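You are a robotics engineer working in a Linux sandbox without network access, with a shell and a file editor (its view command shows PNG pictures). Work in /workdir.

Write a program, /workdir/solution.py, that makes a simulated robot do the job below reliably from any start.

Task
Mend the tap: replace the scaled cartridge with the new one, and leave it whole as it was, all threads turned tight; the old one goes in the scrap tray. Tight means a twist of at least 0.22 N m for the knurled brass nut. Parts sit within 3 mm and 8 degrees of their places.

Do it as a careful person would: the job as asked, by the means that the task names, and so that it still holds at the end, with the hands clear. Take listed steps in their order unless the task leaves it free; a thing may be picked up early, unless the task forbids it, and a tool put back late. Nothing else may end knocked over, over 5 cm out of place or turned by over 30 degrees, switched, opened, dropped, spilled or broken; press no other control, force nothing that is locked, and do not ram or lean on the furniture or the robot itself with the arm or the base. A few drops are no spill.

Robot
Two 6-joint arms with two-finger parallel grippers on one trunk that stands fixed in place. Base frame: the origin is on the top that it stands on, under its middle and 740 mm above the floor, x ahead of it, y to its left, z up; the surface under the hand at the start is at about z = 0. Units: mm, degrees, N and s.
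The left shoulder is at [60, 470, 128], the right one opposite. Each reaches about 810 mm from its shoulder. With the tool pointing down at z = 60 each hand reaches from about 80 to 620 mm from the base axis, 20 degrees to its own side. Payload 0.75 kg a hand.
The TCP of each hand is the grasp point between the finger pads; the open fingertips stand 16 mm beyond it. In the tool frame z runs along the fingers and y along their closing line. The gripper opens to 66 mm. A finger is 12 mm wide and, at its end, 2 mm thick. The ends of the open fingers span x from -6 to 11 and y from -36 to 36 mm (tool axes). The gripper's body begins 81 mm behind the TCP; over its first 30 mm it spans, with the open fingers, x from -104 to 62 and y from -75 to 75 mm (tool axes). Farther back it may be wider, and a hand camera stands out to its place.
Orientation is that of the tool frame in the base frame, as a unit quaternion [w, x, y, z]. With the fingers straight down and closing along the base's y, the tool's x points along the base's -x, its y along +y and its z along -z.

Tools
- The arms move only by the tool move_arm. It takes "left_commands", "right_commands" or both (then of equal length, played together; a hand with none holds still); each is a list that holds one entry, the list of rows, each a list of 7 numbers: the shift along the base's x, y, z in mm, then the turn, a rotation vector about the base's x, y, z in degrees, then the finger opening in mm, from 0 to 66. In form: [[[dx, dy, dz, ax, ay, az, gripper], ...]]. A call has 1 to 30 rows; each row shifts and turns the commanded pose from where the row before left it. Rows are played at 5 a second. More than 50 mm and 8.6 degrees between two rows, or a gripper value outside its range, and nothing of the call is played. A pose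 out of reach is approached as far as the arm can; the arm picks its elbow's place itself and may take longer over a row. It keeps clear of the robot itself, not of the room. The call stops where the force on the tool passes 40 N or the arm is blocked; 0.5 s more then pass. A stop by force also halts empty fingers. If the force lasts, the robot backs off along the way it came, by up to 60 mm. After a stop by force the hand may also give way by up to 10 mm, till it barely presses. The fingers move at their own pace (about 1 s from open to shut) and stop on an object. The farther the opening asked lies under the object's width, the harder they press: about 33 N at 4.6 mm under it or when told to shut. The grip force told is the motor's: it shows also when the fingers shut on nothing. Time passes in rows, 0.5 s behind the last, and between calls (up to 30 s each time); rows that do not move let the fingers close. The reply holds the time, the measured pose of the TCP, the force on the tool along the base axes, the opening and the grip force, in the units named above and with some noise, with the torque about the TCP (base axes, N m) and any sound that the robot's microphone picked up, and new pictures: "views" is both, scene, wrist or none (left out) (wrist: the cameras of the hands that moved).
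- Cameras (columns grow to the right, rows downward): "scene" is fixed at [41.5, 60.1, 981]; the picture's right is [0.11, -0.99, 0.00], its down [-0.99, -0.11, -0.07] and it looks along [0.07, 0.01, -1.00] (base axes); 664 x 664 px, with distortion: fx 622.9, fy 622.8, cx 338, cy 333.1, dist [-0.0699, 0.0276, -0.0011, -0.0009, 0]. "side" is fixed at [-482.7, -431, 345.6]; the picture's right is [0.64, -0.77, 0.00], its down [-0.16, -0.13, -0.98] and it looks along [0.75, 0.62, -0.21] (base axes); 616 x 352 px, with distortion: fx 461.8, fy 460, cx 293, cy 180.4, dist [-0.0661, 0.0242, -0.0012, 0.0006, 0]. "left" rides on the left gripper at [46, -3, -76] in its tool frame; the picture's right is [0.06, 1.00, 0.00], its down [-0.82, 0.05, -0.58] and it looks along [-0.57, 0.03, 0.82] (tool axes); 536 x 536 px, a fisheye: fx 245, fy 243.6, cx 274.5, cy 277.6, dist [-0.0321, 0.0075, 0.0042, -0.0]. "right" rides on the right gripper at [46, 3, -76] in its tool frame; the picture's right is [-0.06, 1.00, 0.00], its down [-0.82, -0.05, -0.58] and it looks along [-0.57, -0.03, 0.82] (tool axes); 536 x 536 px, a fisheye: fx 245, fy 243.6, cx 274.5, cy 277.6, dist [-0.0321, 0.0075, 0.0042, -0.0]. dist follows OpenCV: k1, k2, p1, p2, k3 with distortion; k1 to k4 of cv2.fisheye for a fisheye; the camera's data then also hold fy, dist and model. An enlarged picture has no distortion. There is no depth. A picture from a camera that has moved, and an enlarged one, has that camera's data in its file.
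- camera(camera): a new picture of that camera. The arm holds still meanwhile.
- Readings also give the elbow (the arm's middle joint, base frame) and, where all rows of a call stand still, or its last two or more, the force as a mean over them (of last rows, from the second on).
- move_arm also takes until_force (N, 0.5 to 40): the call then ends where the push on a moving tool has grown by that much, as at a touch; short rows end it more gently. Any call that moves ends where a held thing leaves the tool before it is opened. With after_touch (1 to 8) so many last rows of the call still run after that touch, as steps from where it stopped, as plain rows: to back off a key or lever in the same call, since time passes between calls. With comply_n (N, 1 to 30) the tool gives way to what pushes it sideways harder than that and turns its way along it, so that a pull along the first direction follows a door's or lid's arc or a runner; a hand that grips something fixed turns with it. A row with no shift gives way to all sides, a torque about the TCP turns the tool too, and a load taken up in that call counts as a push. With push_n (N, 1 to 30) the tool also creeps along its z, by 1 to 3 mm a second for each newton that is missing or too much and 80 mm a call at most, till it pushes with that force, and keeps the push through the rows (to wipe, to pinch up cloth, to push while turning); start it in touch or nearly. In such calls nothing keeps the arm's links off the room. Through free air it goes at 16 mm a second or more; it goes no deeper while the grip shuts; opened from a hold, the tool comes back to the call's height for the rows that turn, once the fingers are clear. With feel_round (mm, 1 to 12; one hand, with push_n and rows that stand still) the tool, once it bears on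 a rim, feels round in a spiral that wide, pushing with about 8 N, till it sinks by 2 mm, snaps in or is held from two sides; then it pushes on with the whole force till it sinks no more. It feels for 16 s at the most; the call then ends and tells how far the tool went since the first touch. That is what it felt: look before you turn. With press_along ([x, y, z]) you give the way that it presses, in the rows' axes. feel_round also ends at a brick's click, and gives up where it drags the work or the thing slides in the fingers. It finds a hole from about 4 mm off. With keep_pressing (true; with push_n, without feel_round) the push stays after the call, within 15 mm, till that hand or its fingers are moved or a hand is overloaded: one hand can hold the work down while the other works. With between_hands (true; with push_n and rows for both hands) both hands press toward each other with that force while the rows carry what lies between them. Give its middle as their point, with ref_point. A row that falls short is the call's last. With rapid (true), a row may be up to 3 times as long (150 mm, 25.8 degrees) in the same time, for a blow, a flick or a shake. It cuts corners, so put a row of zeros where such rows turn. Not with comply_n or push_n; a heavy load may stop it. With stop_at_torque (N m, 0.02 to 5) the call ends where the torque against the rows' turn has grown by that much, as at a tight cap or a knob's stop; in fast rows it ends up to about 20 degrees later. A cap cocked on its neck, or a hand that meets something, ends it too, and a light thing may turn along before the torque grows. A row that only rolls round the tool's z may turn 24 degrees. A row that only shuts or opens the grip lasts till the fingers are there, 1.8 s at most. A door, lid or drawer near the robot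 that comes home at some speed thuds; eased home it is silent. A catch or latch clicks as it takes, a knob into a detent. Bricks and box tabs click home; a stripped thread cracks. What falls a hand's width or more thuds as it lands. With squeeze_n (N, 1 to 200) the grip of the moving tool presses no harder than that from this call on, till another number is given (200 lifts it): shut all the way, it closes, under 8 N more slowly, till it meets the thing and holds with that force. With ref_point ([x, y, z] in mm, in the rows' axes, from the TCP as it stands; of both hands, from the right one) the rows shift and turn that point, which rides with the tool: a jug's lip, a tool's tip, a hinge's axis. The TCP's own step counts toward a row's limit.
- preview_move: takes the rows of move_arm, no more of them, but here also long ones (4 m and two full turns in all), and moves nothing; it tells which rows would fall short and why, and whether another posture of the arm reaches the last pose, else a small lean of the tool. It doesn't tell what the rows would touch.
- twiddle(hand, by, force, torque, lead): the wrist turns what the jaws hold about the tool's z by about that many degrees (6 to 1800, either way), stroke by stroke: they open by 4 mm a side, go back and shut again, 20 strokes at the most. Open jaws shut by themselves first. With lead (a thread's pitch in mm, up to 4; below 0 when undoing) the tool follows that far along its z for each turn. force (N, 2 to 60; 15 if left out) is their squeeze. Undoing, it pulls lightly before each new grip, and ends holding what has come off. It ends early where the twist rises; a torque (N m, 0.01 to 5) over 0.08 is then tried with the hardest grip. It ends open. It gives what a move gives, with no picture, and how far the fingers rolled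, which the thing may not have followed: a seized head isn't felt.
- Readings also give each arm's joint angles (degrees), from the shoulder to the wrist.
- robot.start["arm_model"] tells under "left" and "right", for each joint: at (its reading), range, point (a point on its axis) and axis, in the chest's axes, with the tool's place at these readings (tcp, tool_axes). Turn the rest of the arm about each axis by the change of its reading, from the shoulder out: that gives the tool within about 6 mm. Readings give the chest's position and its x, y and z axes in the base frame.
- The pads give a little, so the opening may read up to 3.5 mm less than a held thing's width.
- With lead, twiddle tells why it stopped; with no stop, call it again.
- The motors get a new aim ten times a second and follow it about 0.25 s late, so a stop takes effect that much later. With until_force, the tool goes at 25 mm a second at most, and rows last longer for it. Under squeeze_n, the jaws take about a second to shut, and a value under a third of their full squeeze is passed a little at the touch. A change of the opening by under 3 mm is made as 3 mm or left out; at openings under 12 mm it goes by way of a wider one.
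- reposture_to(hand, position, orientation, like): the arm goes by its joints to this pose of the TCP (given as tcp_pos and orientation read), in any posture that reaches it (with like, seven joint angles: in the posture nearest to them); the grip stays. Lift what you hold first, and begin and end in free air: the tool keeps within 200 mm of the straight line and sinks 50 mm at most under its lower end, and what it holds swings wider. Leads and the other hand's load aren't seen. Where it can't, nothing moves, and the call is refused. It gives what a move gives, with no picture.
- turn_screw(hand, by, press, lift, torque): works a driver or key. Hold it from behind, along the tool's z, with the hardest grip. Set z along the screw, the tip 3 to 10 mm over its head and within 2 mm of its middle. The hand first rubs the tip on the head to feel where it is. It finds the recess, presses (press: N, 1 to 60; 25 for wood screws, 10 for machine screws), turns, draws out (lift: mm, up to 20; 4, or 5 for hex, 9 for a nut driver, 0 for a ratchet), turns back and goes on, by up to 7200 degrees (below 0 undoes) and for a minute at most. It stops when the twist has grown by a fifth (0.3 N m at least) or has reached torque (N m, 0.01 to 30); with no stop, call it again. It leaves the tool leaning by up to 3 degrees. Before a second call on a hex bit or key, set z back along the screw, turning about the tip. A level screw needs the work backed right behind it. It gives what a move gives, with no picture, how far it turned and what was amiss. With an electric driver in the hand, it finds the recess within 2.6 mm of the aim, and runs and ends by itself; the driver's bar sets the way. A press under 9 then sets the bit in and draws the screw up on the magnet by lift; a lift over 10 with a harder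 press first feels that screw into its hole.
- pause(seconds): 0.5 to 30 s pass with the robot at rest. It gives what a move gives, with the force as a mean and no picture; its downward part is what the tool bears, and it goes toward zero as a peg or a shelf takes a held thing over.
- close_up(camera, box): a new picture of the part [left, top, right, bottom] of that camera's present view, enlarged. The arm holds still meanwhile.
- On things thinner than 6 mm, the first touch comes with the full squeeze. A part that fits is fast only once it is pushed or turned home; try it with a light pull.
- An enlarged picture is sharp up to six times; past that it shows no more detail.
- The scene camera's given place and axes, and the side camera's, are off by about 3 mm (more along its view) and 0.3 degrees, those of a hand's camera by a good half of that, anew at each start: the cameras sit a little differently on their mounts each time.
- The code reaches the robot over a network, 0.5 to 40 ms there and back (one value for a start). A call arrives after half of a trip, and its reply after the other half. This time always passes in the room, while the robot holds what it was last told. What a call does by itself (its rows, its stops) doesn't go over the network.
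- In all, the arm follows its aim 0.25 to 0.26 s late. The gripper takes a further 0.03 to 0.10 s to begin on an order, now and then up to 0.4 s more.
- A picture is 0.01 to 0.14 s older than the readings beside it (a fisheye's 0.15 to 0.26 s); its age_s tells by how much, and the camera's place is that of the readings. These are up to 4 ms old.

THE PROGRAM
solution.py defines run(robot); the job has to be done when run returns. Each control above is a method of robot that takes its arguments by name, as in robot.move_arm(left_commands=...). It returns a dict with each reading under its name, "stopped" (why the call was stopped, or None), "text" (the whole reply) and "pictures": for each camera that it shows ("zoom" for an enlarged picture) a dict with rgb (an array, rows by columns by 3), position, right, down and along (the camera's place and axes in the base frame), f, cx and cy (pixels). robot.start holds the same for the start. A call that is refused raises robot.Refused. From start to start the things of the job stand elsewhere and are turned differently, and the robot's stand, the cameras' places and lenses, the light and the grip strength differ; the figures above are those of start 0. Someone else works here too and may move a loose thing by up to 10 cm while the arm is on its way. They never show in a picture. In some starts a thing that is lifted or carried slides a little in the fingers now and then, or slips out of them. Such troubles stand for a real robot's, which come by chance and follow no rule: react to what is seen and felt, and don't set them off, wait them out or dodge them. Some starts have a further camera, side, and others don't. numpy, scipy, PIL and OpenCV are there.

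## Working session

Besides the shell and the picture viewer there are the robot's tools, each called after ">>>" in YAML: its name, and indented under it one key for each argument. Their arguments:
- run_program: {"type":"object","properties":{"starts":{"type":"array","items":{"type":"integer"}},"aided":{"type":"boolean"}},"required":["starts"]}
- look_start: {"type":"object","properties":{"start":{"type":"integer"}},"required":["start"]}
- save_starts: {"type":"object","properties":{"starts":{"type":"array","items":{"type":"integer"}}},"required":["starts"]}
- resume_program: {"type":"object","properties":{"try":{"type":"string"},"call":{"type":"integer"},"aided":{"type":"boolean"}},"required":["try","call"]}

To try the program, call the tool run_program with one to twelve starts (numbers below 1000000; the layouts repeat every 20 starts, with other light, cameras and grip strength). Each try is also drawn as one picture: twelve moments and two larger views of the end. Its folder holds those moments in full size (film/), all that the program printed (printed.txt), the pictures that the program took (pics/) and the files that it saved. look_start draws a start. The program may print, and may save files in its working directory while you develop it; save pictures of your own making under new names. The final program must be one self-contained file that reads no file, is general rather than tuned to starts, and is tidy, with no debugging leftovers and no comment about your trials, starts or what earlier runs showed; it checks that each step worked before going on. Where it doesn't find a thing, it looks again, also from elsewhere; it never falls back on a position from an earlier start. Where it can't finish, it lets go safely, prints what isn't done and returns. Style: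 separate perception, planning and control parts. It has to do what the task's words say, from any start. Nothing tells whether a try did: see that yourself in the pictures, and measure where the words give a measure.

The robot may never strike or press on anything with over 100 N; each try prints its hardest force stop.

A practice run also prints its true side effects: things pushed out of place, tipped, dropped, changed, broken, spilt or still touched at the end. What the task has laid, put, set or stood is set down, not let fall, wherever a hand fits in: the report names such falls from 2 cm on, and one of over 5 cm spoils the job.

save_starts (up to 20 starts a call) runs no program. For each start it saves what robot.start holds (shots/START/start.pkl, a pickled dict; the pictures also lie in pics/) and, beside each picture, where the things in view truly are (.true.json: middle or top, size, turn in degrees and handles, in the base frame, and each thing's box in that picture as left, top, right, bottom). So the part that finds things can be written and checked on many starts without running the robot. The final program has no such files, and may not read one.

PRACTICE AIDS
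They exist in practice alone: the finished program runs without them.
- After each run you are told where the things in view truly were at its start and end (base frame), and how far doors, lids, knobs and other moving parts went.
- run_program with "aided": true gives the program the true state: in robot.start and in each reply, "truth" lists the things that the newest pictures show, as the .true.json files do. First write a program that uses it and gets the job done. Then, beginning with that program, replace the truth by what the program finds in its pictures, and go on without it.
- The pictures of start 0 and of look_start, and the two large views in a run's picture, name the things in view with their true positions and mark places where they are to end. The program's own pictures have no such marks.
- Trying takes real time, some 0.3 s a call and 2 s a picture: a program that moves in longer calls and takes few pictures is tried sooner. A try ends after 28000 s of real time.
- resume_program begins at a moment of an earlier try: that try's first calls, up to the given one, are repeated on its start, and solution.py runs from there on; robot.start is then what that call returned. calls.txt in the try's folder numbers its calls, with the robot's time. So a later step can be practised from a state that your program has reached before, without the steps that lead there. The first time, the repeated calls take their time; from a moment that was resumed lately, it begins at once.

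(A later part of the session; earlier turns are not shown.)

```bash
cd /workdir; cat solution.py | sed -n 1,620p
```

```text
"""Mend the tap.

The lever, the dome cover, the nut and the ring are taken off and stood on the table, the scaled
cartridge is set into the scrap tray, the new one is put in with its lug in the slot, and the
other parts go back in reverse order.

Lengths are in mm and angles in degrees. A pose is a 4 x 4 matrix.
"""
from contextlib import suppress
from dataclasses import dataclass, field
from functools import cached_property, partial
from itertools import chain, islice, product
from operator import itemgetter

import cv2
import numpy as np
from scipy.optimize import least_squares
from scipy.spatial.transform import Rotation


class Mishap(Exception):
    """A step did not work out; it may be tried again."""


class NoWay(Mishap):
    """A hand cannot be brought to a place."""


class GiveUp(Exception):
    """The job cannot be finished."""


# ======================================================================================
# Geometry
# ======================================================================================

DOWN = np.diag([-1.0, 1.0, -1.0, 1.0])  # the tool with its fingers straight down, at yaw 0
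STILL = np.zeros(6)  # neither a shift nor a turn
SCORE = itemgetter(0)  # by which options, each a tuple that begins with its score, are ranked


def pose(position=(0, 0, 0), turn=(0, 0, 0)):
    """The pose with this position and this rotation vector."""
    matrix = np.eye(4)
    matrix[:3, :3] = cv2.Rodrigues(np.radians(np.asarray(turn, float)))[0]
    matrix[:3, 3] = position
    return matrix


def upright(x=0.0, y=0.0, z=0.0, yaw=0.0):
    return pose((x, y, z), (0, 0, yaw))


def unit(vectors):
    return vectors / (np.linalg.norm(vectors, axis=-1, keepdims=True) + 1e-12)


def inverse(matrix):
    return np.linalg.inv(matrix)


def carry(matrix, points):
    """Points given in the frame `matrix`, in the frame that it is given in."""
    return np.asarray(points, float) @ matrix[:3, :3].T + matrix[:3, 3]


def turn_of(matrix):
    return Rotation.from_matrix(matrix[:3, :3]).as_rotvec(degrees=True)


def six(matrix):
    """Position and rotation vector in one array."""
    return np.r_[matrix[:3, 3], turn_of(matrix)]


def from_six(values):
    return pose(values[:3], values[3:])


def step_between(start, end):
    """The shift and the turn, both in base axes, that lead from one pose to the other."""
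    return np.r_[end[:3, 3] - start[:3, 3], turn_of(end[:3, :3] @ start[:3, :3].T)]


def stepped(start, step):
    end = pose(turn=step[3:]) @ start
    end[:3, 3] = start[:3, 3] + step[:3]
    return end


def yaw_of(matrix):
    """The heading of a frame, upright or pointing down, taken from its y axis."""
    return np.degrees(np.arctan2(-matrix[0, 1], matrix[1, 1]))


def tilt_of(matrix):
    return np.degrees(np.arccos(np.clip(matrix[2, 2], -1, 1)))


def lean_of(tool):
    """How far a tool is from pointing straight down."""
    return tilt_of(tool @ DOWN)


def distance(one, other):
    """How far apart two poses are in plan."""
    return np.linalg.norm(one[:2, 3] - other[:2, 3])


def levelled(matrix):
    return upright(*matrix[:3, 3], yaw_of(matrix))


def wrap(angle, period=360.0):
    return (angle + period / 2) % period - period / 2


def circle(count):
    """Unit vectors evenly spread round the z axis."""
    angle = np.linspace(0, 2 * np.pi, count, endpoint=False)
    return np.c_[np.cos(angle), np.sin(angle), np.zeros(count)]


def spread(*deviations):
    """The covariance of independent errors of these sizes."""
    return np.diag(np.square(np.array(deviations, float)))


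def frame(position, axes):
    """The pose whose x, y and z axes are the rows of `axes`, made exactly square."""
    left, _, right = np.linalg.svd(np.array(axes, float).T)
    matrix = pose(position)
    matrix[:3, :3] = left @ right
    return matrix


# ======================================================================================
# What the things look like
# ======================================================================================

# How an edge shows: by any contrast, or by what lies inside it being warmer, bluer, redder or
# darker than what lies outside.
ANY, WARM, BLUE, RED, DARK = range(5)
TINTS = np.array([[0, 0, 0], [1, -0.3, -0.7], [-0.8, -0.2, 1], [1, -0.8, -0.2], [0, 0, 0]])


@dataclass
class Rim:
    """A level circle. Like all edges it is traced as points, tangents and outward directions.

    With `drop` it tops a wall of that height, whose foot is the outline where it faces the eye.
    """
    radius: float
    z: float
    cue: int = ANY
    drop: float = 0.0
    hole: bool = False
    centre: tuple = (0, 0)
    count: int = 60

    def trace(self, eye):
        radial = circle(self.count)
        points = radial * self.radius + [*self.centre, self.z]
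        out = -radial if self.hole else radial
        points[((eye - points) * out).sum(axis=1) > 0, 2] -= self.drop
        return points, np.cross([0, 0, 1], radial), out


@dataclass
class Rod:
    """The two sides of a rod, as the eye sees them. Each end is an ellipse with two half axes."""
    start: tuple
    end: tuple
    first: tuple
    last: tuple
    cue: int = ANY
    count: int = 10

    def trace(self, eye):
        middle = np.linspace(self.start, self.end, self.count, dtype=float)
        halves = np.linspace(self.first, self.last, self.count, dtype=float)
        along = unit(middle[-1] - middle[0])
        axes = np.array([[1, 0, 0], np.cross(along, [1, 0, 0])])
        x, y = ((eye - middle) @ axes.T / halves).T
        angle = np.arctan2(y, x) + np.outer([-1, 1], np.arccos(1 / np.maximum(np.hypot(x, y), 1)))
        out = (np.stack([np.cos(angle), np.sin(angle)], axis=-1) * halves @ axes).reshape(-1, 3)
        return np.tile(middle, (2, 1)) + out, np.tile(along, (len(out), 1)), unit(out)


def wall(radius, low, high, cue=ANY, count=10, top_radius=None):
    """The two sides of a standing cylinder or cone."""
    return Rod((0, 0, low), (0, 0, high), (radius,) * 2, (top_radius or radius,) * 2, cue, count)


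@dataclass
class Line:
    """A straight edge; `drop` is as for a rim."""
    start: tuple
    end: tuple
    out: tuple
    cue: int = ANY
    count: int = 12
    drop: float = 0.0

    def trace(self, eye):
        points = np.linspace(self.start, self.end, self.count, dtype=float)
        if (eye - points[0]) @ self.out > 0:
            points[:, 2] -= self.drop
        along = unit(points[-1] - points[0])
        return points, np.tile(along, (self.count, 1)), np.tile(self.out, (self.count, 1))


def rectangle(half_x, half_y, z, cue, count, drop=0.0, share=0.92):
    """The middle parts of the four sides of a level rectangle."""
    x, y = share * half_x, share * half_y
    return [line for s in (-1, 1) for line in (
        Line((s * half_x, -y, z), (s * half_x, y, z), (s, 0, 0), cue, count, drop),
        Line((-x, s * half_y, z), (x, s * half_y, z), (0, s, 0), cue, count, drop))]


def lathe(heights, radii, bore=None):
    """The test whether points lie well inside a turned body with this profile."""
    def inside(points):
        radius, z = np.hypot(points[..., 0], points[..., 1]), points[..., 2]
        solid = (radius < np.interp(z, heights, radii, -1, -1) - 0.5) & (z < heights[-1] - 0.4)
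        return solid if bore is None else solid & (radius > np.interp(z, heights, bore) + 0.5)
    return inside


def bar(half_width, near, far, middle, slope, half_height):
    """The test whether points lie inside a bar that rises along y."""
    def inside(points):
        x, y, z = np.moveaxis(points, -1, 0)
        return ((np.abs(x) < half_width) & (y > near) & (y < far)
                & (np.abs(z - middle - slope * y) < half_height))
    return inside


@dataclass
class Shape:
    """Edges that show in pictures, and the solids that may hide them."""
    edges: list
    solids: list = field(default_factory=list)

    def outline(self, eye, hiders=()):
        """Points, tangents, outward directions and cues of the edges that the eye can see.

        `hiders` are other shapes, each with the pose that leads from this frame into its own.
        """
        traces = [edge.trace(eye) for edge in self.edges]
        points, tangents, outward = (np.concatenate(column) for column in zip(*traces))
        cues = np.repeat([edge.cue for edge in self.edges], [len(trace[0]) for trace in traces])
        length = np.linalg.norm(eye - points, axis=1)
        depths = np.r_[np.arange(0.6, 10, 0.6), np.arange(10, 200, 2.0)]
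        rays = points + (eye - points) * np.minimum(depths[:, None] / length, 1)[..., None]
        seen = np.ones(len(points), bool)
        for shape, into in [(self, np.eye(4)), *hiders]:
            local = carry(into, rays)
            for inside in shape.solids:
                seen &= ~inside(local).any(axis=0)
        return points[seen], tangents[seen], outward[seen], cues[seen]


def turned(heights, radii, bore=None):
    """The shape of a turned body with this profile, good for any direction of view."""
    profile = list(zip(heights, radii))
    edges = [Rim(radius, z, count=int(1.6 * radius)) for z, radius in profile]
    edges += [wall(radius, low + 1, high - 1, count=int((high - low) / 4), top_radius=top_radius)
              for (low, radius), (high, top_radius) in zip(profile, profile[1:]) if high - low >= 8]
    if bore:
        edges += [Rim(bore[end], heights[end], hole=True, count=int(1.6 * bore[end]))
                  for end in (0, -1)]
    return Shape(edges, [lathe(heights, radii, bore)])


@dataclass
class Patch:
    """A level region that speaks for a thing (or, with a weight below 0, against it) by colour."""
    z: float
    colours: str
    weight: float
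    region: callable


def annulus(inner, outer):
    return lambda x, y: (np.hypot(x, y) >= inner) & (np.hypot(x, y) < outer)


def box(half_x, near, far):
    return lambda x, y: (np.abs(x) < half_x) & (y > near) & (y < far)


def without(region, *holes):
    return lambda x, y: region(x, y) & ~np.any([hole(x, y) for hole in holes], axis=0)


@dataclass
class Block:
    """Room that a thing takes up: a rounded rectangle in plan, and its height."""
    top: float
    radius: float = 0.0
    half_width: float = 0.0
    near: float = 0.0
    far: float = 0.0
    hollow: bool = False  # whether only its outline stands so high
    slope: float = 0.0  # if not 0, its near side leans back and rises so steeply

    def distance(self, x, y):
        aside, beyond = np.abs(x) - self.half_width, np.maximum(self.near - y, y - self.far)
        if self.hollow:
            return np.abs(np.maximum(aside, beyond)) - self.radius
        return np.hypot(np.maximum(aside, 0), np.maximum(beyond, 0)) - self.radius

    def heights(self, x, y, margin, base):
        """How high it reaches within `margin` of these points when it stands on `base`."""
        margin = max(margin, -1) if self.hollow else margin
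        ramp = self.slope * (y - self.near + margin) if self.slope else np.inf
        return (base + np.minimum(self.top, ramp)) * (self.distance(x, y) < margin)


@dataclass(eq=False, repr=False)
class Thing:
    """A thing on the bench. Its frame stands upright in the middle of its underside."""
    name: str
    blocks: list
    extent: float = 0.0  # its patches lie within this distance of its middle
    patches: list = ()
    yaws: range = (0,)  # the headings that its patches tell apart


@dataclass(eq=False, repr=False)
class Part(Thing):
    """A part of the tap. Turned as the tap is, it has its handle along +y or its lug along -y."""
    shape: Shape = None
    seat: float = 0.0  # height of its underside when it is in place
    proud: float = 0.0  # how far above that it rests until it is pressed or screwed home
    entry: float = 0.0  # how far above that it may first touch the tap on its way in
    grip: float = 0.0  # height of the TCP over its underside when it is held
    width: float = 0.0  # the opening of the fingers on it
    grip_yaws: tuple = ()  # how the tool may be turned against it; any way if there are none
    contour: Shape = None  # a simpler shape, by which it is known in any attitude
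    colours: str = ""  # those that tell it from the board and the table
    holds: dict = None  # heights at which it may be taken from any side, and its widths there

    @cached_property
    def body(self):
        """Points that are spread evenly through the part."""
        points = np.random.default_rng(0).uniform((-30, -30, 0), (30, 90, 90), (50000, 3))
        return points[np.any([inside(points) for inside in self.contour.solids], axis=0)][:400]

    @property
    def middle(self):
        return (self.body.mean(axis=0) + [0, 0, self.height / 2]) * [0, 1, 0.5]

    @property
    def height(self):
        return max(block.top for block in self.blocks)

    @property
    def radius(self):
        return self.blocks[0].radius


TRUNK = Thing("trunk", [Block(60, radius=50), Block(105, radius=35)] + [
    Block(high, radius=17, near=0.38 * (low - 95), far=170)
    for low, high in ((105, 140), (140, 180), (180, 230), (230, 800))])
TRUNK_PLACE = upright(yaw=90)
WALL = Thing("wall", [Block(800, half_width=2000, far=2000)])
ARM_FOOT = [Block(175, radius=76)]

LEAFLET = Thing(
    "leaflet", [Block(270, half_width=210, far=400, slope=1.5),
                Block(270, half_width=240, near=60, far=400, slope=3)],
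    extent=260, yaws=range(-150, -29, 3),
    patches=[Patch(15, "white", 0.5, box(205, 0, 20)), Patch(70, "white", 0.5, box(205, 25, 45)),
             Patch(0, "white", -0.6, box(205, -30, -5)),
             Patch(40, "white", -0.4, without(box(245, 5, 35), box(215, 0, 40)))])

TRAY = Thing(
    "scrap tray", [Block(4, half_width=75, near=-55, far=55),
                   Block(30, radius=4, half_width=71, near=-51, far=51, hollow=True)],
    extent=110, yaws=range(0, 180, 4),
    patches=[Patch(28, "red", 1, box(74, -54, 54)),
             Patch(25, "red", -1, without(box(88, -68, 68), box(77, -57, 57)))])

TAP = Thing(
    "tap", [Block(12, half_width=45, near=-60, far=60), Block(80, radius=29),
            Block(80, radius=17, far=110)],
    extent=120, yaws=range(-180, 180, 6),
    patches=[Patch(8, "wood beige", 0.75,
                   without(box(44, -59, 59), annulus(0, 30), box(17, 0, 60))),
             Patch(8, "wood beige", -0.6, without(box(58, -73, 73), box(47, -62, 62))),
             Patch(68, "grey", 0.3, box(9, 65, 115)),
             Patch(68, "grey", -0.25, without(box(50, 75, 115), box(16, 75, 115)))])

BOARD = Shape(rectangle(45, 60, 7.6, WARM, count=30, drop=7.2),
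              [lathe([8, 58, 58.1, 80], [27, 27, 21, 21]), bar(17, 0, 125, 38, 0.2, 16)])

HUB = turned([0, 22, 27.7], [19.5, 18, 16])
LEVER = Part(
    "lever", [Block(28, radius=20), Block(37, radius=11, far=74)], extent=86,
    yaws=range(-180, 180, 8),
    patches=[Patch(28, "grey", 0.6, annulus(0, 15)), Patch(32, "grey", 0.4, box(7, 20, 78)),
             Patch(28, "grey", -1, without(box(30, -30, 75), annulus(0, 21), box(15, 0, 80)))],
    shape=Shape([Rim(16, 27.7), Rim(20, 1, count=30)] + [line for s in (-1, 1) for line in (
                    Line((s * 9.95, 22, 26.2), (s * 8.65, 45, 27.5), (s, 0, 0)),
                    Line((s * 8.65, 47, 27.5), (s * 9.25, 78, 31.2), (s, 0, 0)))],
                [*HUB.solids, bar(8, 12, 84, 21, 0.12, 2)]),
    contour=Shape([*HUB.edges, *rectangle(8.5, 8.5, 0, ANY, count=4, share=0.7),
                   Rod((0, 20, 22.7), (0, 82, 34), (9.8, 4.8), (9, 2.6), count=20),
                   Line((-7, 84, 34), (7, 84, 34), (0, 1, 0), count=4)],
                  [*HUB.solids, bar(8, 12, 84, 19, 0.18, 2.5)]),
    colours="grey", seat=117, proud=2, entry=17, grip=18, width=36.6, grip_yaws=(90, -90),
    holds={6: 38, 12: 37})

DOME = Part(
    "dome cover", [Block(58, radius=27)], extent=42,
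    patches=[Patch(53, "grey", 1, annulus(15, 25)), Patch(48, "grey", -1, annulus(31, 41))],
    shape=Shape([Rim(27.2, 47.9), Rim(17.6, 58), Rim(13.5, 58, hole=True),
                 Rim(27.1, 0.3, count=40), wall(27.1, 5, 45)],
                [lathe([0, 47.9, 58], [27, 27, 17.6], [24, 24, 13.5])]),
    contour=turned([0, 48, 58], [27, 27, 17.6], [25, 25, 13.5]),
    colours="grey", seat=58, proud=3, entry=46, grip=42, width=51.8, holds={22: 53, 38: 53})

NUT = Part(
    "nut", [Block(32, radius=24)], extent=42,
    patches=[Patch(32, "brass wood beige", 1, annulus(14, 22)),
             Patch(32, "brass wood beige", -0.3, annulus(0, 10)),
             Patch(30, "brass wood beige", -0.8, annulus(27, 37))],
    shape=Shape([Rim(22.1, 32), Rim(23.9, 29.8), Rim(13, 32, hole=True), Rim(23.8, 1.5, count=40),
                 wall(23.8, 4, 27, count=6)],
                [lathe([0, 29.8, 32], [23.8, 23.8, 22], [19, 19, 13])]),
    contour=turned([0, 29.8, 32], [23.8, 23.8, 22], [21, 21, 13]),
    colours="brass", seat=72, proud=4, entry=26, grip=27, width=45.4, holds={15: 46})

RING = Part(
    "ring", [Block(8, radius=17.5)], extent=36,
    patches=[Patch(7, "red", 1, annulus(13, 17)), Patch(7, "red", -0.5, annulus(0, 10)),
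             Patch(7, "red", -0.5, annulus(21, 28))],
    shape=Shape([Rim(17.6, 8, RED, drop=8), Rim(12.8, 8, RED, drop=8, hole=True)],
                [lathe([0, 8], [17.6, 17.6], [12.8, 12.8])]),
    contour=turned([0, 8], [17.6, 17.6], [12.8, 12.8]),
    colours="red", seat=90, entry=18, grip=20, width=33.7, holds={5: 34})

CARTRIDGE_SOLIDS = [lathe([0, 42, 42.1, 60], [17.5, 17.5, 12, 10.6]),
                    bar(4.2, -4.2, 4.2, 70, 0, 14.5)]
LUG = Shape([Line((-2.8, y, 40), (2.8, y, 40), (0, -1, 0), count=5) for y in (-18.7, -19.6)],
            CARTRIDGE_SOLIDS)


def cartridge(name, colours, own_colours, cue):
    flats = (-4.57, 4.57)
    stem = [Line((x, y, 62), (x, y, 82), (x, y, 0), count=8) for x in flats for y in flats]
    for half, z in ((4.57, 60), (4.57, 84.3), (3.4, 86)):
        stem += rectangle(half, half, z, ANY, count=5, share=0.7)
    return Part(
        name, [Block(60, radius=18), Block(86, radius=7)], extent=42,
        patches=[Patch(42, colours, 0.4, annulus(9, 17)), Patch(14, colours, 0.4, annulus(9, 17)),
                 Patch(60, colours, 0.2, annulus(7, 12)),
                 Patch(30, colours, -0.7, annulus(24, 36))],
        shape=Shape([Rim(17.65, 42), Rim(17.65, 0.3, count=40), wall(17.65, 8, 38, cue),
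                     Rim(12.1, 42, count=30), Rim(10.7, 60, count=30), *stem], CARTRIDGE_SOLIDS),
        contour=turned([0, 42, 42.1, 60, 60.1, 86], [17.6, 17.6, 12, 11.2, 5.3, 5.3]),
        colours=own_colours, seat=48, entry=32, grip=81, width=8, grip_yaws=(0, 90, 180, -90),
        holds={18: 35, 32: 35, 53: 23})


OLD_CARTRIDGE = cartridge("scaled cartridge", "beige wood grey", "beige brass", ANY)
NEW_CARTRIDGE = cartridge("new cartridge", "blue", "blue", BLUE)
CARTRIDGES = (OLD_CARTRIDGE, NEW_CARTRIDGE)
COVERS = (LEVER, DOME, NUT, RING)  # what lies over the cartridge, from the outside in


def tap_shape(fitted):
    """The edges of the tap and its board while these parts are on it."""
    screws = [Rim(3.5, 11.2, centre=(x, y), count=10) for x in (-33, 33) for y in (-48, 48)]
    crown = [Rim(27.2, 105.9) if DOME in fitted else Rim(27, 58)]
    if LEVER in fitted:
        crown.append(Rim(16, 144.8))
    return Shape([*BOARD.edges, *screws, Rim(29, 11.7), *crown], BOARD.solids)


OPEN, SHUT = 66.0, 0.0

# The outline of the open fingers as a hand's camera sees it, in the tool frame.
FINGERS = Shape([line for s in (-1, 1) for line in (
    Line((9.1, s * 35.46, 14), (11.94, s * 41.47, 0), (1, 0, 1), DARK, count=16),
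    Line((-2.5, s * 33, 15.4), (5, s * 33, 16.2), (0, -s, 0), DARK),
    Line((-1.7, s * 33, 13), (-6.1, s * 33, -12), (0, -s, 0), DARK, count=16))])


def finger_wedges(opening):
    """For each finger: three edges that enclose it in the picture, and a point between them."""
    edges = np.array([[(13.5, 8, 0), (10, 0, 16)], [(9, -0.7, 17), (-4, -0.7, 17)],
                      [(-4, -0.7, 13), (-7, -0.7, -12)]])
    return [((edges + [0, opening / 2, 0]) * [1, s, 1], np.array([3, s * (opening / 2 + 4), 5]))
            for s in (-1, 1)]


def gripper_underside(opening):
    """Points of the gripper, in the tool frame, that have to stay over whatever is below."""
    fingers = [(x, s * (opening / 2 + y), 16 - rise) for rise in (0, 25, 50) for s in (-1, 1)
               for x in (-5 - 0.25 * rise, 9 + 0.2 * rise) for y in (0, 3 + 0.45 * rise)]
    body = [(x, y, -74) for x in np.linspace(-104, 64, 10) for y in np.linspace(-75, 75, 9)
            if abs(x) < 50 or abs(y) < 40]
    return np.vstack([fingers, body, *(circle(8) * 40 - [0, 0, back] for back in (130, 180))])


# ======================================================================================
# Perception
# ======================================================================================

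# Colours as log(red / green) and log(blue / green), counted from those of the table top.
PALETTE = {"table": (0, 0), "grey": (0.2, 0.13), "beige": (0.36, -0.02), "wood": (0.48, -0.2),
           "brass": (0.42, -0.6), "red": (1.05, 0.09), "blue": (-0.3, 0.6)}
FOUND, AGREED = 0.45, 0.53  # the least score of a search and the least support of a match


class View:
    """A picture, and how points project into it."""

    def __init__(self, picture):
        self.rgb = picture["rgb"]
        self.pose = frame(picture["position"], [picture[k] for k in ("right", "down", "along")])
        self.focal = np.array([picture["f"], picture.get("fy", picture["f"])])
        self.centre = np.array([picture["cx"], picture["cy"]])
        self.lens, self.dist = picture.get("model"), picture.get("dist")
        self.size = np.array(self.rgb.shape[1::-1])
        self.table_colour = None
        self.blind = []  # wedges behind fingers, as inward normals of planes through the camera

    def pixels(self, local):
        """Where points that are given in the camera's frame show."""
        x, y, z = np.moveaxis(np.asarray(local, float), -1, 0)
        k = self.dist
        if self.lens == "fisheye":
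            radius = np.hypot(x, y) + 1e-9
            angle = np.arctan2(radius, z)
            gain = angle * np.polyval([*k[::-1], 1], angle ** 2) / radius
            x, y = x * gain, y * gain
        else:
            x, y = x / np.maximum(z, 1e-3), y / np.maximum(z, 1e-3)
            if self.lens:
                r2 = np.minimum(x * x + y * y, 2)
                gain = np.polyval([k[4], k[1], k[0], 1], r2)
                x, y = (x * gain + 2 * k[2] * x * y + k[3] * (r2 + 2 * x * x),
                        y * gain + 2 * k[3] * x * y + k[2] * (r2 + 2 * y * y))
        return np.stack([x, y], axis=-1) * self.focal + self.centre

    def shows(self, local):
        pixels = self.pixels(local)
        shown = (local[..., 2] > 10) & np.all((pixels > 3) & (pixels < self.size - 4), axis=-1)
        if self.lens == "fisheye":
            shown &= np.linalg.norm(pixels - self.centre, axis=-1) < self.size[0] / 2 - 8
        for normals in self.blind:
            shown &= np.any(local @ normals.T < 0, axis=-1)
        return shown

    def sample(self, image, points):
        """The values of an image where a grid of points shows; 0 where they do not."""
        local = carry(inverse(self.pose), points)
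        pixels = np.where(self.shows(local)[..., None], self.pixels(local), -9)
        return cv2.remap(image, pixels.astype(np.float32), None, cv2.INTER_LINEAR)

    @cached_property
    def smooth(self):
        return cv2.GaussianBlur(self.rgb.astype(np.float32), (0, 0), 0.7)

    @cached_property
    def chroma(self):
        """Each pixel's colour as in the palette, and the logarithm of its brightness."""
        red, green, blue = cv2.split(np.log(cv2.GaussianBlur(self.smooth, (0, 0), 0.8) + 6))
        return np.dstack([red - green, blue - green, green])

    @cached_property
    def shares(self):
        """For each colour of the palette, and for white, how much each pixel is of that colour."""
        chroma = self.chroma - self.table_colour
        miss = np.stack([np.square(chroma[..., :2] - colour).sum(axis=-1)
                         for colour in PALETTE.values()])
        weight = np.exp((miss.min(axis=0) - miss) / 0.012)
        shares = dict(zip(PALETTE, weight / weight.sum(axis=0)))
        shares["white"] = shares["grey"] * np.clip((chroma[..., 2] + 0.7) / 0.3, 0, 1)
        return shares

    def edge_maps(self, width, ground):
        """For twelve directions: how near each pixel is to such an edge.

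        An edge against the colours of the ground counts twice.
        """
        light = np.log(cv2.GaussianBlur(self.smooth, (0, 0), 0.8) + 12)
        bare = cv2.GaussianBlur(self.share(ground), (0, 0), 1)
        return nearness_of_edges(500 * light, width) + nearness_of_edges(100 * bare, width)

    def share(self, colours):
        return sum(self.shares[name] for name in colours.split()).astype(np.float32)


def nearness_of_edges(image, width):
    """For twelve directions: how much nearer each pixel is to such an edge than is usual there."""
    dx, dy = (np.atleast_3d(cv2.Sobel(image, cv2.CV_32F, *order)) for order in ((1, 0), (0, 1)))
    edges = cv2.Canny(dx.astype(np.int16), dy.astype(np.int16), 48, 96, L2gradient=True) > 0
    facing = np.angle(np.square(dx + 1j * dy).sum(axis=-1), deg=True) / 2
    maps = []
    for angle in range(0, 180, 15):
        others = np.uint8(~edges | (np.abs(wrap(facing - angle, 180)) > 15))
        away = np.minimum(cv2.distanceTransform(others, cv2.DIST_L2, 3), 99)
        near = np.exp(-0.5 * np.square(away / width))
        maps.append(near - 0.8 * cv2.GaussianBlur(near, (0, 0), 4 * width))
    return np.stack(maps)


def level_grid(centre, reach, step, z):
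    """A square grid of points; its rows run along x and its columns along y."""
    span = step * np.arange(-int(reach / step), int(reach / step) + 1)
    x, y = np.meshgrid(centre[0] + span, centre[1] + span, indexing="ij")
    return np.stack([x, y, np.full_like(x, z, dtype=float)], axis=-1)


def table_colour(view):
```

```bash
cd /workdir; cat solution.py | sed -n 620,1250p
```

```text
def table_colour(view):
    """The commonest colour where the view shows the table before the robot."""
    colours = view.sample(view.chroma, level_grid((100, 0), 330, 5, 0)).reshape(-1, 3)
    colours = colours[colours[:, 0] < -0.05]
    if not len(colours):
        raise GiveUp("a camera does not show the table")
    colour = np.median(colours, axis=0)
    for radius in (0.2, 0.1, 0.06):
        miss = np.linalg.norm((colours - colour)[:, :2], axis=1)
        colour = np.median(colours[miss <= max(radius, miss.min())], axis=0)
    return colour


def search(view, thing, centre, reach, floor=0.0, allowed=None, yaws=()):
    """Where, within `reach` of `centre`, the colours fit the thing best: a score and a pose.

    A little of the thing may be out of sight without loss of score.
    """
    step = thing.extent / 30
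    inner = level_grid((0, 0), thing.extent, step, 0)[..., :2]
    grids = [level_grid(centre, reach + thing.extent, step, floor + p.z) for p in thing.patches]
    whole = np.ones(view.rgb.shape[:2], np.float32)
    planes = [view.sample(np.dstack([view.share(patch.colours), whole]), grid)
              for patch, grid in zip(thing.patches, grids)]
    places = grids[0][..., :2]
    possible = np.linalg.norm(places - centre[:2], axis=-1) <= reach
    if allowed:
        possible &= allowed(places)
    best = (-np.inf, None)
    for yaw in yaws or thing.yaws:
        x, y = np.moveaxis(inner @ upright(yaw=yaw)[:2, :2], -1, 0)
        score = np.where(possible, 0.0, -np.inf)
        for patch, plane in zip(thing.patches, planes):
            mask = patch.region(x, y).astype(np.float32)
            coloured, shown = cv2.split(cv2.filter2D(plane, -1, mask / mask.sum()))
            score += patch.weight * coloured / np.maximum(shown, 0.6)
        peak = np.unravel_index(score.argmax(), score.shape)
        if score[peak] > best[0]:
            best = (score[peak], upright(*places[peak], floor, yaw))
    return best


@dataclass
class Match:
    """A shape fitted to a view: its pose, how sharply that is known, and how well edges agree."""
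    pose: np.ndarray
    information: np.ndarray
    support: float


def edges_across(view, pixels, normals, cues, reach):
    """The four clearest edges across each outline point: their offsets and their strengths."""
    limit = int(reach.max()) + 4
    offsets = np.arange(-limit, limit + 0.1, 0.5)
    across = pixels[:, None] + offsets[:, None] * normals[:, None]
    sideways = normals[:, None, ::-1] * [-1, 1]
    profile = np.mean([cv2.remap(view.smooth, (across + k * sideways).astype(np.float32), None,
                                 cv2.INTER_LINEAR, borderMode=cv2.BORDER_REPLICATE)
                       for k in (-1.5, 0, 1.5)], axis=0)
    light = profile.mean(axis=-1) + 12
    fall = (profile[:, :-4] - profile[:, 4:]) / cv2.blur(light, (13, 1))[:, 2:-2, None]
    dimming = fall.mean(axis=-1)
    contrast = np.sqrt(dimming ** 2 + 6 * np.square(fall - dimming[..., None]).sum(axis=-1))
    tint = (profile / light[..., None] * TINTS[cues][:, None]).sum(axis=-1)
    response = np.select([cues[:, None] == ANY, cues[:, None] == DARK], [contrast, -dimming],
                         tint[:, :-4] - tint[:, 4:]).clip(0)
    before, here, after = response[:, :-2], response[:, 1:-1], response[:, 2:]
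    offsets = offsets[3:-3]
    height = here * ((here > before) & (here >= after) & (np.abs(offsets) <= reach[:, None]))
    exact = offsets + 0.25 * np.clip((before - after) / (before - 2 * here + after - 1e-9), -1, 1)
    clearest = np.argsort(-height, axis=1)[:, :4]
    exact, height = (np.take_along_axis(values, clearest, axis=1) for values in (exact, height))
    return exact, height ** 2 / (height ** 2 + 0.07 ** 2)


def measure_outline(view, shape, placed, covariance, hiders, least_reach):
    """How the outline's points move with the pose, and the edges found across each of them."""
    to_camera = inverse(view.pose) @ placed
    hiders = [(other, inverse(where) @ placed) for other, where in hiders]
    traced = shape.outline(inverse(to_camera)[:3, 3], hiders)
    shown = view.shows(carry(to_camera, traced[0]))
    if shown.sum() < 15:
        return None
    points, tangents, outward, cues = (column[shown] for column in traced)
    pixels = view.pixels(carry(to_camera, points))

    def image_of(direction):
        return (view.pixels(carry(to_camera, points + 0.01 * direction)) - pixels) / 0.01

    normals = unit(image_of(tangents)[:, ::-1] * [-1, 1])
    normals[(image_of(outward) * normals).sum(axis=1) < 0] *= -1
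    by_shift = np.stack([(image_of(axis) * normals).sum(axis=1) for axis in np.eye(3)], axis=1)
    jacobian = np.c_[by_shift, np.radians(np.cross(points, by_shift))]
    reach = np.clip(2.5 * np.sqrt((jacobian @ covariance * jacobian).sum(axis=1)), least_reach, 30)
    return jacobian, *edges_across(view, pixels, normals, cues, reach)


def agree(jacobian, offsets, strengths, so_far, prior, changes, widths):
    """Draw each trial change of pose to the edges near it; give the best, with its quality."""
    def likelihood(width):
        miss = offsets - (changes @ jacobian.T)[..., None]
        return strengths * np.exp(-0.5 * np.square(miss / width))

    for width in widths:
        near = likelihood(width)
        weight = near / (near.sum(axis=-1, keepdims=True) + 0.15) / max(width, 1) ** 2
        information = (jacobian.T * weight.sum(axis=-1)[:, None]) @ jacobian
        pull = (weight * offsets).sum(axis=-1) @ jacobian - prior @ so_far
        changes = np.linalg.solve(information + prior, pull[..., None])[..., 0]
    support = likelihood(widths[-1]).max(axis=-1)
    total = changes + so_far
    best = np.argmax(support.sum(axis=1) - (total @ prior * total).sum(axis=1))
    return changes[best], information[best], support[best].mean()


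def match(view, shape, guess, covariance, hiders=()):
    """Fit a shape to the edges in a view, from a guess of its pose that is this uncertain."""
    prior, placed = np.linalg.inv(covariance), guess
    random = np.random.default_rng(0)
    for trials, least_reach, widths in ((60, 4, (6, 5, 4, 3, 3, 2, 2, 1.5, 1.5, 1, 1)),
                                        (10, 4, (2, 2, 1.5, 1, 1, 0.8, 0.8)),
                                        (0, 2.5, (1, 1, 0.8, 0.8, 0.8))):
        measured = measure_outline(view, shape, placed, covariance, hiders, least_reach)
        if measured is None:
            return Match(guess, np.zeros((6, 6)), 0.0)
        changes = np.vstack([np.zeros(6), random.multivariate_normal(STILL, covariance, trials)])
        change, information, support = agree(*measured, six(inverse(guess) @ placed), prior,
                                             changes, widths)
        placed = placed @ from_six(change)
        covariance = np.linalg.inv(information / 25 + prior)
    return Match(placed, information, support)


def best_match(view, shape, guesses, covariance, hiders=()):
    """The best fit from several guesses; a clear one ends the search."""
    best = None
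    for guess in guesses:
        seen = match(view, shape, guess, covariance, hiders)
        if best is None or seen.support > best.support:
            best = seen
        if best.support > 0.8:
            break
    return best


def find_lug(view, placed):
    """A cartridge's pose, turned by quarters so that it fits the white lug, if that shows."""
    def whiteness(turned):
        points = LUG.outline((inverse(turned) @ view.pose)[:3, 3])[0]
        if len(points) < 5:
            return 0.0
        white = [view.sample(view.share("grey"), carry(turned @ upright(yaw=aside), points)[None])
                 for aside in (0, -26, 26)]
        return white[0].mean() - np.mean(white[1:])

    options = [placed @ upright(yaw=turn) for turn in (0, 90, 180, 270)]
    scores = np.array([whiteness(option) for option in options])
    second, first = np.sort(scores)[-2:]
    return options[scores.argmax()] if first > max(second, 0) + 0.35 else None


def clues(view, part, near, before, allowed):
    """The middles of blots of a part's colour, the clearest and nearest first.

    `before` is an earlier view from the same place, which shows the blots that are not new.
    """
    grid = level_grid(near, 380, 4, 20)
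    colours = part.patches[0].colours
    blots = view.sample(view.share(colours), grid)
    if before:
        old = before.sample(before.share(colours), grid)
        change = np.abs(view.sample(view.chroma, grid) - before.sample(before.chroma, grid))[..., 2]
        blots = np.maximum(blots - cv2.dilate(old, None), 0) + 0.3 * np.clip(change - 0.15, 0, 0.5)
    blots = blots * allowed(grid)
    score = cv2.GaussianBlur(blots, (0, 0), 4) - cv2.GaussianBlur(blots, (0, 0), 12)
    peaks = (score > 0.03) & (score == cv2.dilate(score, np.ones((19, 19))))
    score /= 1 + np.square((grid[..., :2] - near) / 250).sum(axis=-1)
    return list(grid[peaks][np.argsort(-score[peaks])])


class Likeness:
    """Finds a part in any attitude near a point, by the edges and colours of several views."""

    def __init__(self, views, part, point, hiders):
        self.views, self.part, self.point, self.hiders = views, part, point, hiders
        self.colours = [view.share(part.colours) for view in views]
        self.scales = [view.focal[0] / np.linalg.norm(point - view.pose[:3, 3]) for view in views]
        self.edges = None

    def tolerate(self, miss):
        ground = "table" if self.part is RING else "table red"  # the tray is red, as the ring is
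        self.edges = [view.edge_maps(miss * scale, ground)
                      for view, scale in zip(self.views, self.scales)]

    def judge(self, placed, shifts):
        """The best of these shifts of a pose: its score, that per outline point, and the pose."""
        part, scores, count = self.part, np.zeros(len(shifts)), 150.0
        hiders = [(shape, inverse(where) @ placed) for shape, where in self.hiders]
        for view, edges, colours, scale in zip(self.views, self.edges, self.colours, self.scales):
            to_camera = inverse(view.pose) @ placed
            points, tangents, *_ = part.contour.outline(inverse(to_camera)[:3, 3], hiders)
            shown = view.shows(carry(to_camera, points))
            outline, ahead, body, middle = (view.pixels(carry(to_camera, each)) for each in (
                points[shown], (points + tangents)[shown], part.body[:60], part.middle))
            moves = view.pixels(carry(to_camera, part.middle + shifts @ placed[:3, :3])) - middle
            along = (ahead - outline) @ [1j, -1]
            facing = np.round(np.angle(along, deg=True) / 15).astype(int) % 12
            near = edges[(facing, *indices(view, outline + moves[:, None]))]
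            colour = colours[indices(view, body + moves[:, None])].mean(axis=1, keepdims=True)
            gains = near * np.minimum(0.4 + 1.5 * colour, 1) + 0.2 * colour - 0.35
            scores += gains @ np.abs(along) / scale
            count += np.abs(along).sum() / scale
        best = scores.argmax()
        return scores[best], scores[best] / count, pose(shifts[best]) @ placed

    def turned(self, placed, turn):
        """A pose of the part, turned about its middle."""
        return placed @ pose(self.part.middle, turn) @ pose(-self.part.middle)

    def polish(self, placed, size):
        """The best pose within about `size` mm and degrees of this one."""
        shifts = cube(size / 2, size / 4, np.array([-1, 0, 1]) * size / 3)
        best = self.judge(placed, shifts)
        for turn in np.random.default_rng(size).normal(0, 0.6 * size, (16, 3)):
            trial = self.judge(self.turned(best[2], turn), shifts)
            best = trial if trial[0] > best[0] else best
        return best

    def find(self, on_tap):
        """The likeliest pose of the part on the tap or on the table: its score and the pose."""
        part, found = self.part, []
        shifts = cube(30, 3, np.arange(0, 55, 9) if on_tap else (0, 8))
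        self.tolerate(2.5)
        for tilt, yaws in attitudes(part):
            placed = pose(turn=(0, tilt, 0)) @ pose(-part.middle)
            z = part.seat + part.middle[2] if on_tap else -carry(placed, part.body)[:, 2].min()
            if abs(tilt) < 65 or not on_tap:
                trials = [self.judge(upright(*self.point[:2], z, yaw) @ placed, shifts)
                          for yaw in yaws]
                found += sorted(trials, key=SCORE, reverse=True)[:2]
        for keep, size, miss in ((16, 8, 2), (8, 5, 1.5), (4, 3, 1.2)):
            self.tolerate(miss)
            found.sort(key=SCORE, reverse=True)
            found = [self.polish(each[2], size) for each in found[:keep]]
        best = max(found, key=SCORE)
        return best[1], self.either_end(best) if part is NUT else best[2]

    def either_end(self, best):
        """The pose found, or that with the part's two ends exchanged, whichever fits closer."""
        def closeness(option):
            return option[1] + max(match(view, self.part.contour, option[2], spread(*[2] * 6),
                                         self.hiders).support for view in self.views)

        return max(best, self.polish(self.turned(best[2], (180, 0, 0)), 3), key=closeness)[2]


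def indices(view, pixels):
    """The rows and the columns of the picture that are nearest to these places in it."""
    return tuple(np.moveaxis(np.clip(np.round(pixels), 0, view.size - 1).astype(int), -1, 0)[::-1])


def cube(reach, step, heights):
    return np.vstack([level_grid((0, 0), reach, step, z).reshape(-1, 3) for z in heights])


def attitudes(part):
    """Tilts about the y axis, each with yaws, that cover the ways in which a part may rest."""
    if part is LEVER:
        return [(tilt, range(0, 360, 10)) for tilt in range(-150, 181, 30)]
    return [(tilt, np.linspace(0, 360, max(int(24 * np.sin(np.radians(tilt))), 1), endpoint=False))
            for tilt in range(0, 91 if part is RING else 181, 15)]


# ======================================================================================
# Planning: the arms
# ======================================================================================

def read_tool(reply, side):
    tool = pose(reply[f"{side}_tcp_pos"])
    tool[:3, :3] = Rotation.from_quat(np.roll(reply[f"{side}_orientation"], -1)).as_matrix()
    return tool


class Arm:
    """The kinematics of one arm, and what has been learnt about the errors of its readings."""

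    def __init__(self, start, side):
        model = start["arm_model"][side]
        chest = np.array(start["chest position"])
        self.moving = [i for i, (low, high) in enumerate(model["range"]) if high > low]
        self.rest, self.ranges, self.points, axes = (np.array(model[key], float)[self.moving]
                                                     for key in ("at", "range", "point", "axis"))
        self.points += chest
        self.axes = unit(axes)
        self.tool = frame(np.array(model["tcp"]) + chest, model["tool_axes"])
        self.shoulder, elbow, wrist = self.points[[1, 2, 4]]
< truncated lines 297-349 >
...aches(self, poses):
        """Whether the tool can go through these poses, of which the first is a downward one."""
        place, joints = poses[0][:3, 3], self.rest
        yaws = self.bearing(place) + np.linspace(0, self.twist(place, yaw_of(poses[0])), 3)
        for target in [upright(*place, yaw) @ DOWN for yaw in yaws] + poses[1:]:
            joints = self.solve(target, joints)
            leeway = np.min((self.ranges - joints[:, None]) * [-1, 1])
            miss = np.abs(step_between(self.forward(joints), target)).max()
            stretch = np.linalg.norm(carry(target, [0, 0, -self.hand_length]) - self.shoulder)
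            if miss > 1 or leeway < 8 or abs(joints[4]) < 15 or stretch > self.span - 8:
                return False
        return True

    def calibrate(self, view, seen, tap, deviations):
        """Add a sighting of the tap, and fit the joints' offsets and the camera's mount to all.

        `tap` is where the tap is thought to be, to within `deviations` of x, y and yaw.
        """
        joints = view.joints
        error = np.linalg.inv(seen.information + 1e-6 * np.eye(6)) + spread(*[0.3] * 3, *[0.1] * 3)
        weights = np.linalg.inv(np.linalg.cholesky(error))
        self.sightings.append((joints, inverse(seen.pose) @ view.pose, weights))
        scale = np.r_[[2.5] * 6, 0.5, 0.4, 0.5, 0.2, 0.2, 0.2, deviations]

        def unpack(values):
            offsets, mount, (x, y, yaw) = np.split(values * scale, [6, 12])
            return offsets, self.finger_mount @ from_six(mount), tap @ upright(x, y, 0, yaw)

        def misses(values):
            offsets, mount, place = unpack(values)
            return np.concatenate([values] + [
                weight @ six(into_tap @ inverse(self.forward(read + offsets) @ mount) @ place)
                for read, into_tap, weight in self.sightings])

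        self.offsets, self.mount, self.tap = unpack(least_squares(misses, np.zeros(15)).x)


# ======================================================================================
# Planning: the bench
# ======================================================================================

MARGINS = (22, 14, 8, 3)  # room to keep at the sides: the first of these that can be had
HEADROOM = 16
UNFIT = -1000  # the merit of a pose that has no room
NECK_TOP, STEM_TOP, TRAY_FLOOR = 80, 134, 4
TAP_CEILING, TABLE_CEILING = 190, 150  # a hand works at a place if it can rise so high there


def hull(part, held):
    """Points round a part, in the frame of the tool that holds it at the pose `held`."""
    points = [circle(8) * block.radius + [0, y, z] for block in part.blocks
              for y in np.arange(block.near, block.far + 1, 18) for z in (0, block.top)]
    return carry(held, np.vstack([*points, np.zeros(3)]))


def firmly_held(part, held):
    """Whether a part lies near enough to the middle of the fingers, and in line with them."""
    x, _, z = carry(held, [0, 0, part.grip])
    return abs(x) < 7 and abs(z) < 8 and tilt_of(DOWN @ held) < 10


class Bench:
    """Where the things are, and where there is room between them."""

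    def __init__(self):
        self.places = {TRUNK: TRUNK_PLACE}
        self.fitted = set()  # the parts that are on the tap
        self.lost = {}  # parts that are not known to stand ready, and where they were last
        self.scene = self.last_scene = None  # the first and the latest free view from above

    def seat(self, part, rise=0.0):
        return self.places[TAP] @ upright(z=part.seat + rise)

    def fit(self, part):
        self.fitted.add(part)
        self.places[part] = self.seat(part)

    def take(self, part):
        self.fitted.discard(part)
        self.places.pop(part, None)

    def lose(self, part, last):
        self.take(part)
        self.lost[part] = last.copy()

    def move_tap(self, place):
        change = place @ inverse(self.places[TAP])
        for thing in self.fitted | {TAP}:
            self.places[thing] = change @ self.places[thing]

    def on_tap(self, but=None):
        """The shapes of the parts on the tap, with their poses."""
        return [(part.shape, self.places[part]) for part in self.fitted - {but}]

    def hiders(self, part):
        """What may hide a part that is on the tap or over it."""
        return [(BOARD, self.places[TAP]), *self.on_tap(but=part)]

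    def at_tap(self, place, within=25):
        return distance(place, self.places[TAP]) < within

    def in_tray(self, place):
        x, y, _ = carry(inverse(self.places[TRAY]), place[:3, 3])
        return abs(x) < 68 and abs(y) < 48

    def hover(self, part, yaw):
        """The pose from which a hand looks down on a part."""
        place = self.places[part]
        top = max(place[2, 3] + part.height, STEM_TOP if part in self.fitted else 0)
        return upright(*place[:2, 3], top + 34, yaw) @ DOWN

    def heights(self, xy, margin, ignore=()):
        """How high things stand within `margin` of these points."""
        heights = np.zeros(xy.shape[:-1])
        for thing, place in self.places.items():
            if thing not in ignore:
                x, y = np.moveaxis((xy - place[:2, 3]) @ levelled(place)[:2, :2], -1, 0)
                for block in thing.blocks:
                    heights = np.maximum(heights, block.heights(x, y, margin, place[2, 3]))
        return heights

    def floor(self, xy, yaw, points, margin, ignore=()):
        """The lowest height of the TCP at which these points of the tool are over everything."""
        heading = np.exp(1j * np.radians(yaw))[..., None] * (-points[:, 0] + 1j * points[:, 1])
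        plan = np.asarray(xy)[..., None, :2] + np.stack([heading.real, heading.imag], axis=-1)
        return (self.heights(plan, margin, ignore) + points[:, 2]).max(axis=-1)

    def room(self, xy, z, yaws, ignore, points=gripper_underside(OPEN)):
        """For each yaw, the widest of the margins that these points of a tool have here."""
        yaws = np.asarray(yaws, float)
        return np.max([margin * (self.floor(xy, yaws, points, margin, ignore) <= z)
                       for margin in MARGINS], axis=0)

    def clearance(self, tool, points):
        """The widest of the margins that these points of a tool have in any pose of it."""
        points = carry(tool, points)
        return next((margin for margin in MARGINS
                     if np.all(points[:, 2] > self.heights(points[:, :2], margin) + 3)), 0)

    def on_leaflet(self, points):
        """How much the leaflet, whose drawings may pass for parts, shows at these points."""
        near = self.heights(points[..., :2], 60, ignore=set(self.places) - {LEAFLET}) > 0
        return near * np.minimum(*(view.sample(view.share("white"), points)
                                   for view in (self.scene, self.last_scene)))

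    def admits(self, part, placed):
        """Whether a part can lie so: on the tap over its seat, or else clear of other things."""
        middle, body = carry(placed, part.middle), carry(placed, part.body)
        if self.at_tap(placed, within=45) and middle[2] > 60:
            return middle[2] > part.seat + part.middle[2] - 3
        buried = np.mean(self.heights(body[:, :2], -8) > body[:, 2] + 4)
        return buried < 0.2 and self.on_leaflet(body[None]).mean() < 0.2

    def merit(self, arm, xy, z, yaws, ignore, twist=0.0):
        """How good each yaw is for work at this place: room first, then a wrist near `twist`."""
        twists, room = arm.twist(xy, np.asarray(yaws, float)), self.room(xy, z, yaws, ignore)
        merit = np.where(room, 10 * room, UNFIT) - 0.3 * np.abs(twists - twist)
        return np.where(np.abs(twists) < 155, merit, -np.inf)

    def best_yaw(self, arm, xy, z, ignore=(), twist=0.0, load=None):
        """The best yaw for work at this place; `load` are points under a part in the fingers."""
        yaws = np.arange(-180, 180, 10.0)
        merit = self.merit(arm, xy, z, yaws, ignore, twist)
        if load is not None:
            merit += 10 * self.room(xy, load[:, 2].max(), yaws, ignore, load)
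        return yaws[merit.argmax()]

    def merit_at_tap(self, arm, part, yaws, twist=0.0):
        return self.merit(arm, self.places[TAP][:2, 3], part.seat + part.grip, yaws,
                          {TAP, part} | self.fitted, twist)

    def grip_yaw(self, arm, part, for_tap):
        """The best yaw for taking a part, and for bringing it to the tap if that is to follow.

        None means that the part has to be moved first.
        """
        place = self.places[part]
        turns = np.array(part.grip_yaws or range(-180, 180, 10), float)
        yaws = yaw_of(place) + turns
        if part in self.fitted:
            return yaws[self.merit_at_tap(arm, part, yaws).argmax()]
        merit = self.merit(arm, place[:2, 3], part.grip, yaws, {part})
        if for_tap and part.grip_yaws:
            merit += self.merit_at_tap(arm, part, yaw_of(self.places[TAP]) + turns)
        return yaws[merit.argmax()] if merit.max() > UNFIT / 2 else None

    def lookouts(self, arm):
        """Poses from which a hand's camera surveys its side of the bench."""
        side = np.sign(arm.shoulder[1])
        for x, y, yaw in ((170, 170, -60), (270, 90, -90), (110, 130, -120), (230, 260, 20)):
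            xy = (x, side * y)
            yield upright(*xy, min(arm.ceiling(xy), 270), side * yaw) @ DOWN

    def tap_lookouts(self, arm):
        """Poses from which a hand's camera sees the tap: from before it, then from over it."""
        tap = self.places[TAP][:2, 3]
        toward = unit(arm.shoulder[:2] - tap)
        views = [(130, 250, 0), (190, 190, 0)]
        if arm.ceiling(tap) >= TAP_CEILING:
            views += [(10, 196, 70), (10, 196, -70)]
        for away, z, twist in views:
            xy = tap + min(away, np.linalg.norm(arm.shoulder[:2] - tap) - 230) * toward
            z = min(z, arm.ceiling(xy))
            yield upright(*xy, z, self.best_yaw(arm, xy, z, self.fitted, twist=twist)) @ DOWN

    def peepholes(self, arm, point):
        """Two poses, well apart, from which a hand's camera sees what lies at this point."""
        options, yaws = [], np.arange(-180, 180, 30.0)
        for xy in level_grid(point, 120, 40, 0).reshape(-1, 3)[:, :2]:
            z = min(arm.ceiling(xy), max(point[2] + 110, 160))
            if z > point[2] + 80:
                for yaw, merit in zip(yaws, self.merit(arm, xy, z - HEADROOM, yaws, ())):
                    tool = upright(*xy, z, yaw) @ DOWN
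                    x, y, _ = carry(inverse(tool), point)
                    if -45 < x < 110 and abs(y) < 130 and merit > 0:
                        options.append((merit - np.hypot(x, y), tool))
        tools = [tool for _, tool in sorted(options, key=SCORE, reverse=True)]
        return tools[:1] + [tool for tool in tools
                            if distance(tool @ arm.mount, tools[0] @ arm.mount) > 70][:1]

    def stroke(self, arm):
        """The yaws, in rising order, between which the wrist is to turn the nut."""
        middle = arm.bearing(self.places[TAP][:2, 3])
        options = [(middle + shift - half, middle + shift + half)
                   for half in (90, 60, 40) for shift in range(-60, 61, 15)]
        return max(options, key=lambda ends: 0.6 * (ends[1] - ends[0])
                   + self.merit_at_tap(arm, NUT, np.linspace(*ends, 13)).min())

    def free_spots(self, arms, part, near):
        """Places near `near`, the best first, where the part can stand and these arms take it.

        The middle of the bench, which both arms reach, is kept for handing things over.
        """
        spots = level_grid((200, 0), 420, 20, 0).reshape(-1, 3)[:, :2]
        for arm in arms:
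            spots = spots[(spots[:, 0] > 30) & (arm.ceiling(spots) > TABLE_CEILING + 5)
                          & (np.linalg.norm(spots - arm.shoulder[:2], axis=1) > 250)]
        gap = np.max([gap * (self.heights(spots, gap + part.radius, {part}) == 0)
                      for gap in range(0, 65, 5)], axis=0)
        spots, gap = spots[gap >= 15], gap[gap >= 15]
        if not len(spots):
            raise GiveUp(f"there is no free place for the {part.name}")
        around = spots[:, None] + np.vstack([circle(12) * 20, circle(12) * 45])[:, :2]
        bare = self.scene.sample(self.scene.share("table"), np.insert(around, 2, 0, axis=-1))
        cost = np.linalg.norm(spots - near[:2], axis=1) - 4 * gap - 150 * bare.mean(axis=1)
        if len(arms) == 1:
            cost += 400 * (spots[:, 1] * np.sign(arms[0].shoulder[1]) < 90)
        best = np.argsort(cost)[:120]
        room = self.room(spots[best, None], part.grip, range(0, 360, 45), {part})
        return spots[best[np.argsort(cost[best] - 6 * room.mean(axis=1) - 20 * room.max(axis=1))]]

    def swing(self, arm, tool, points):
        """The way into a leaning pose: from a downward one round to over it, then straight down."""
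        z = max(tool[2, 3], 196 if self.at_tap(tool, within=60) else 125)
        xy, yaw = tool[:2, 3] - 120 * tool[:2, 2], yaw_of(tool)
        clear = self.floor(xy, np.array(yaw), points, MARGINS[1]) + HEADROOM
        start = upright(*xy, max(np.clip(arm.ceiling(xy), 110, z), clear), yaw) @ DOWN
        step = step_between(start, upright(z=z - tool[2, 3]) @ tool)
        return [stepped(start, share * step) for share in np.linspace(0, 1, 4)] + [tool]

    def route(self, arm, start, goal, points, least=0.0):
        """Poses, a row apart, that take the downward tool from start to goal over everything.

        `points` are those of the tool and its load; the way across is at least `least` high.
        """
        ends = np.array([start[:2, 3], goal[:2, 3]])
        first, last = (arm.bearing(end[:2, 3]) + arm.twist(end[:2, 3], yaw_of(end))
                       for end in (start, goal))
        vias = level_grid(ends.mean(axis=0), 240, 40, 0).reshape(-1, 3)[:, :2]
        vias = vias[np.isfinite(arm.ceiling(vias))]
        vias = vias[np.argsort(np.linalg.norm(vias[:, None] - ends, axis=2).sum(axis=1))][:70]
        corners, lower = [(*ends.mean(axis=0), (first + last) / 2)], min(start[2, 3], goal[2, 3])
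        corners += [(*via, yaw) for via in vias for yaw in (first, last)]
        # As a last resort the trunk is left to the robot, which keeps clear of it by itself.
        for margin, ignore in [*product(MARGINS, [()]), (MARGINS[-1], [TRUNK])]:
            for corner in corners:
                plan = in_rows([(*ends[0], first), corner, (*ends[1], last)], (12, 12, 6))
                floor = self.floor(plan[:, :2], plan[:, 2], points, margin, ignore) + HEADROOM
                ceiling = arm.ceiling(plan[:, :2]) + 12
                ceiling[:4] = np.maximum(ceiling[:4], start[2, 3])
                if ceiling.min() > 0 and np.all(floor <= np.maximum(ceiling, lower)):
                    z = arch(np.maximum(floor, least), start[2, 3], goal[2, 3])
                    z = np.minimum(z, np.maximum(ceiling, floor))
```

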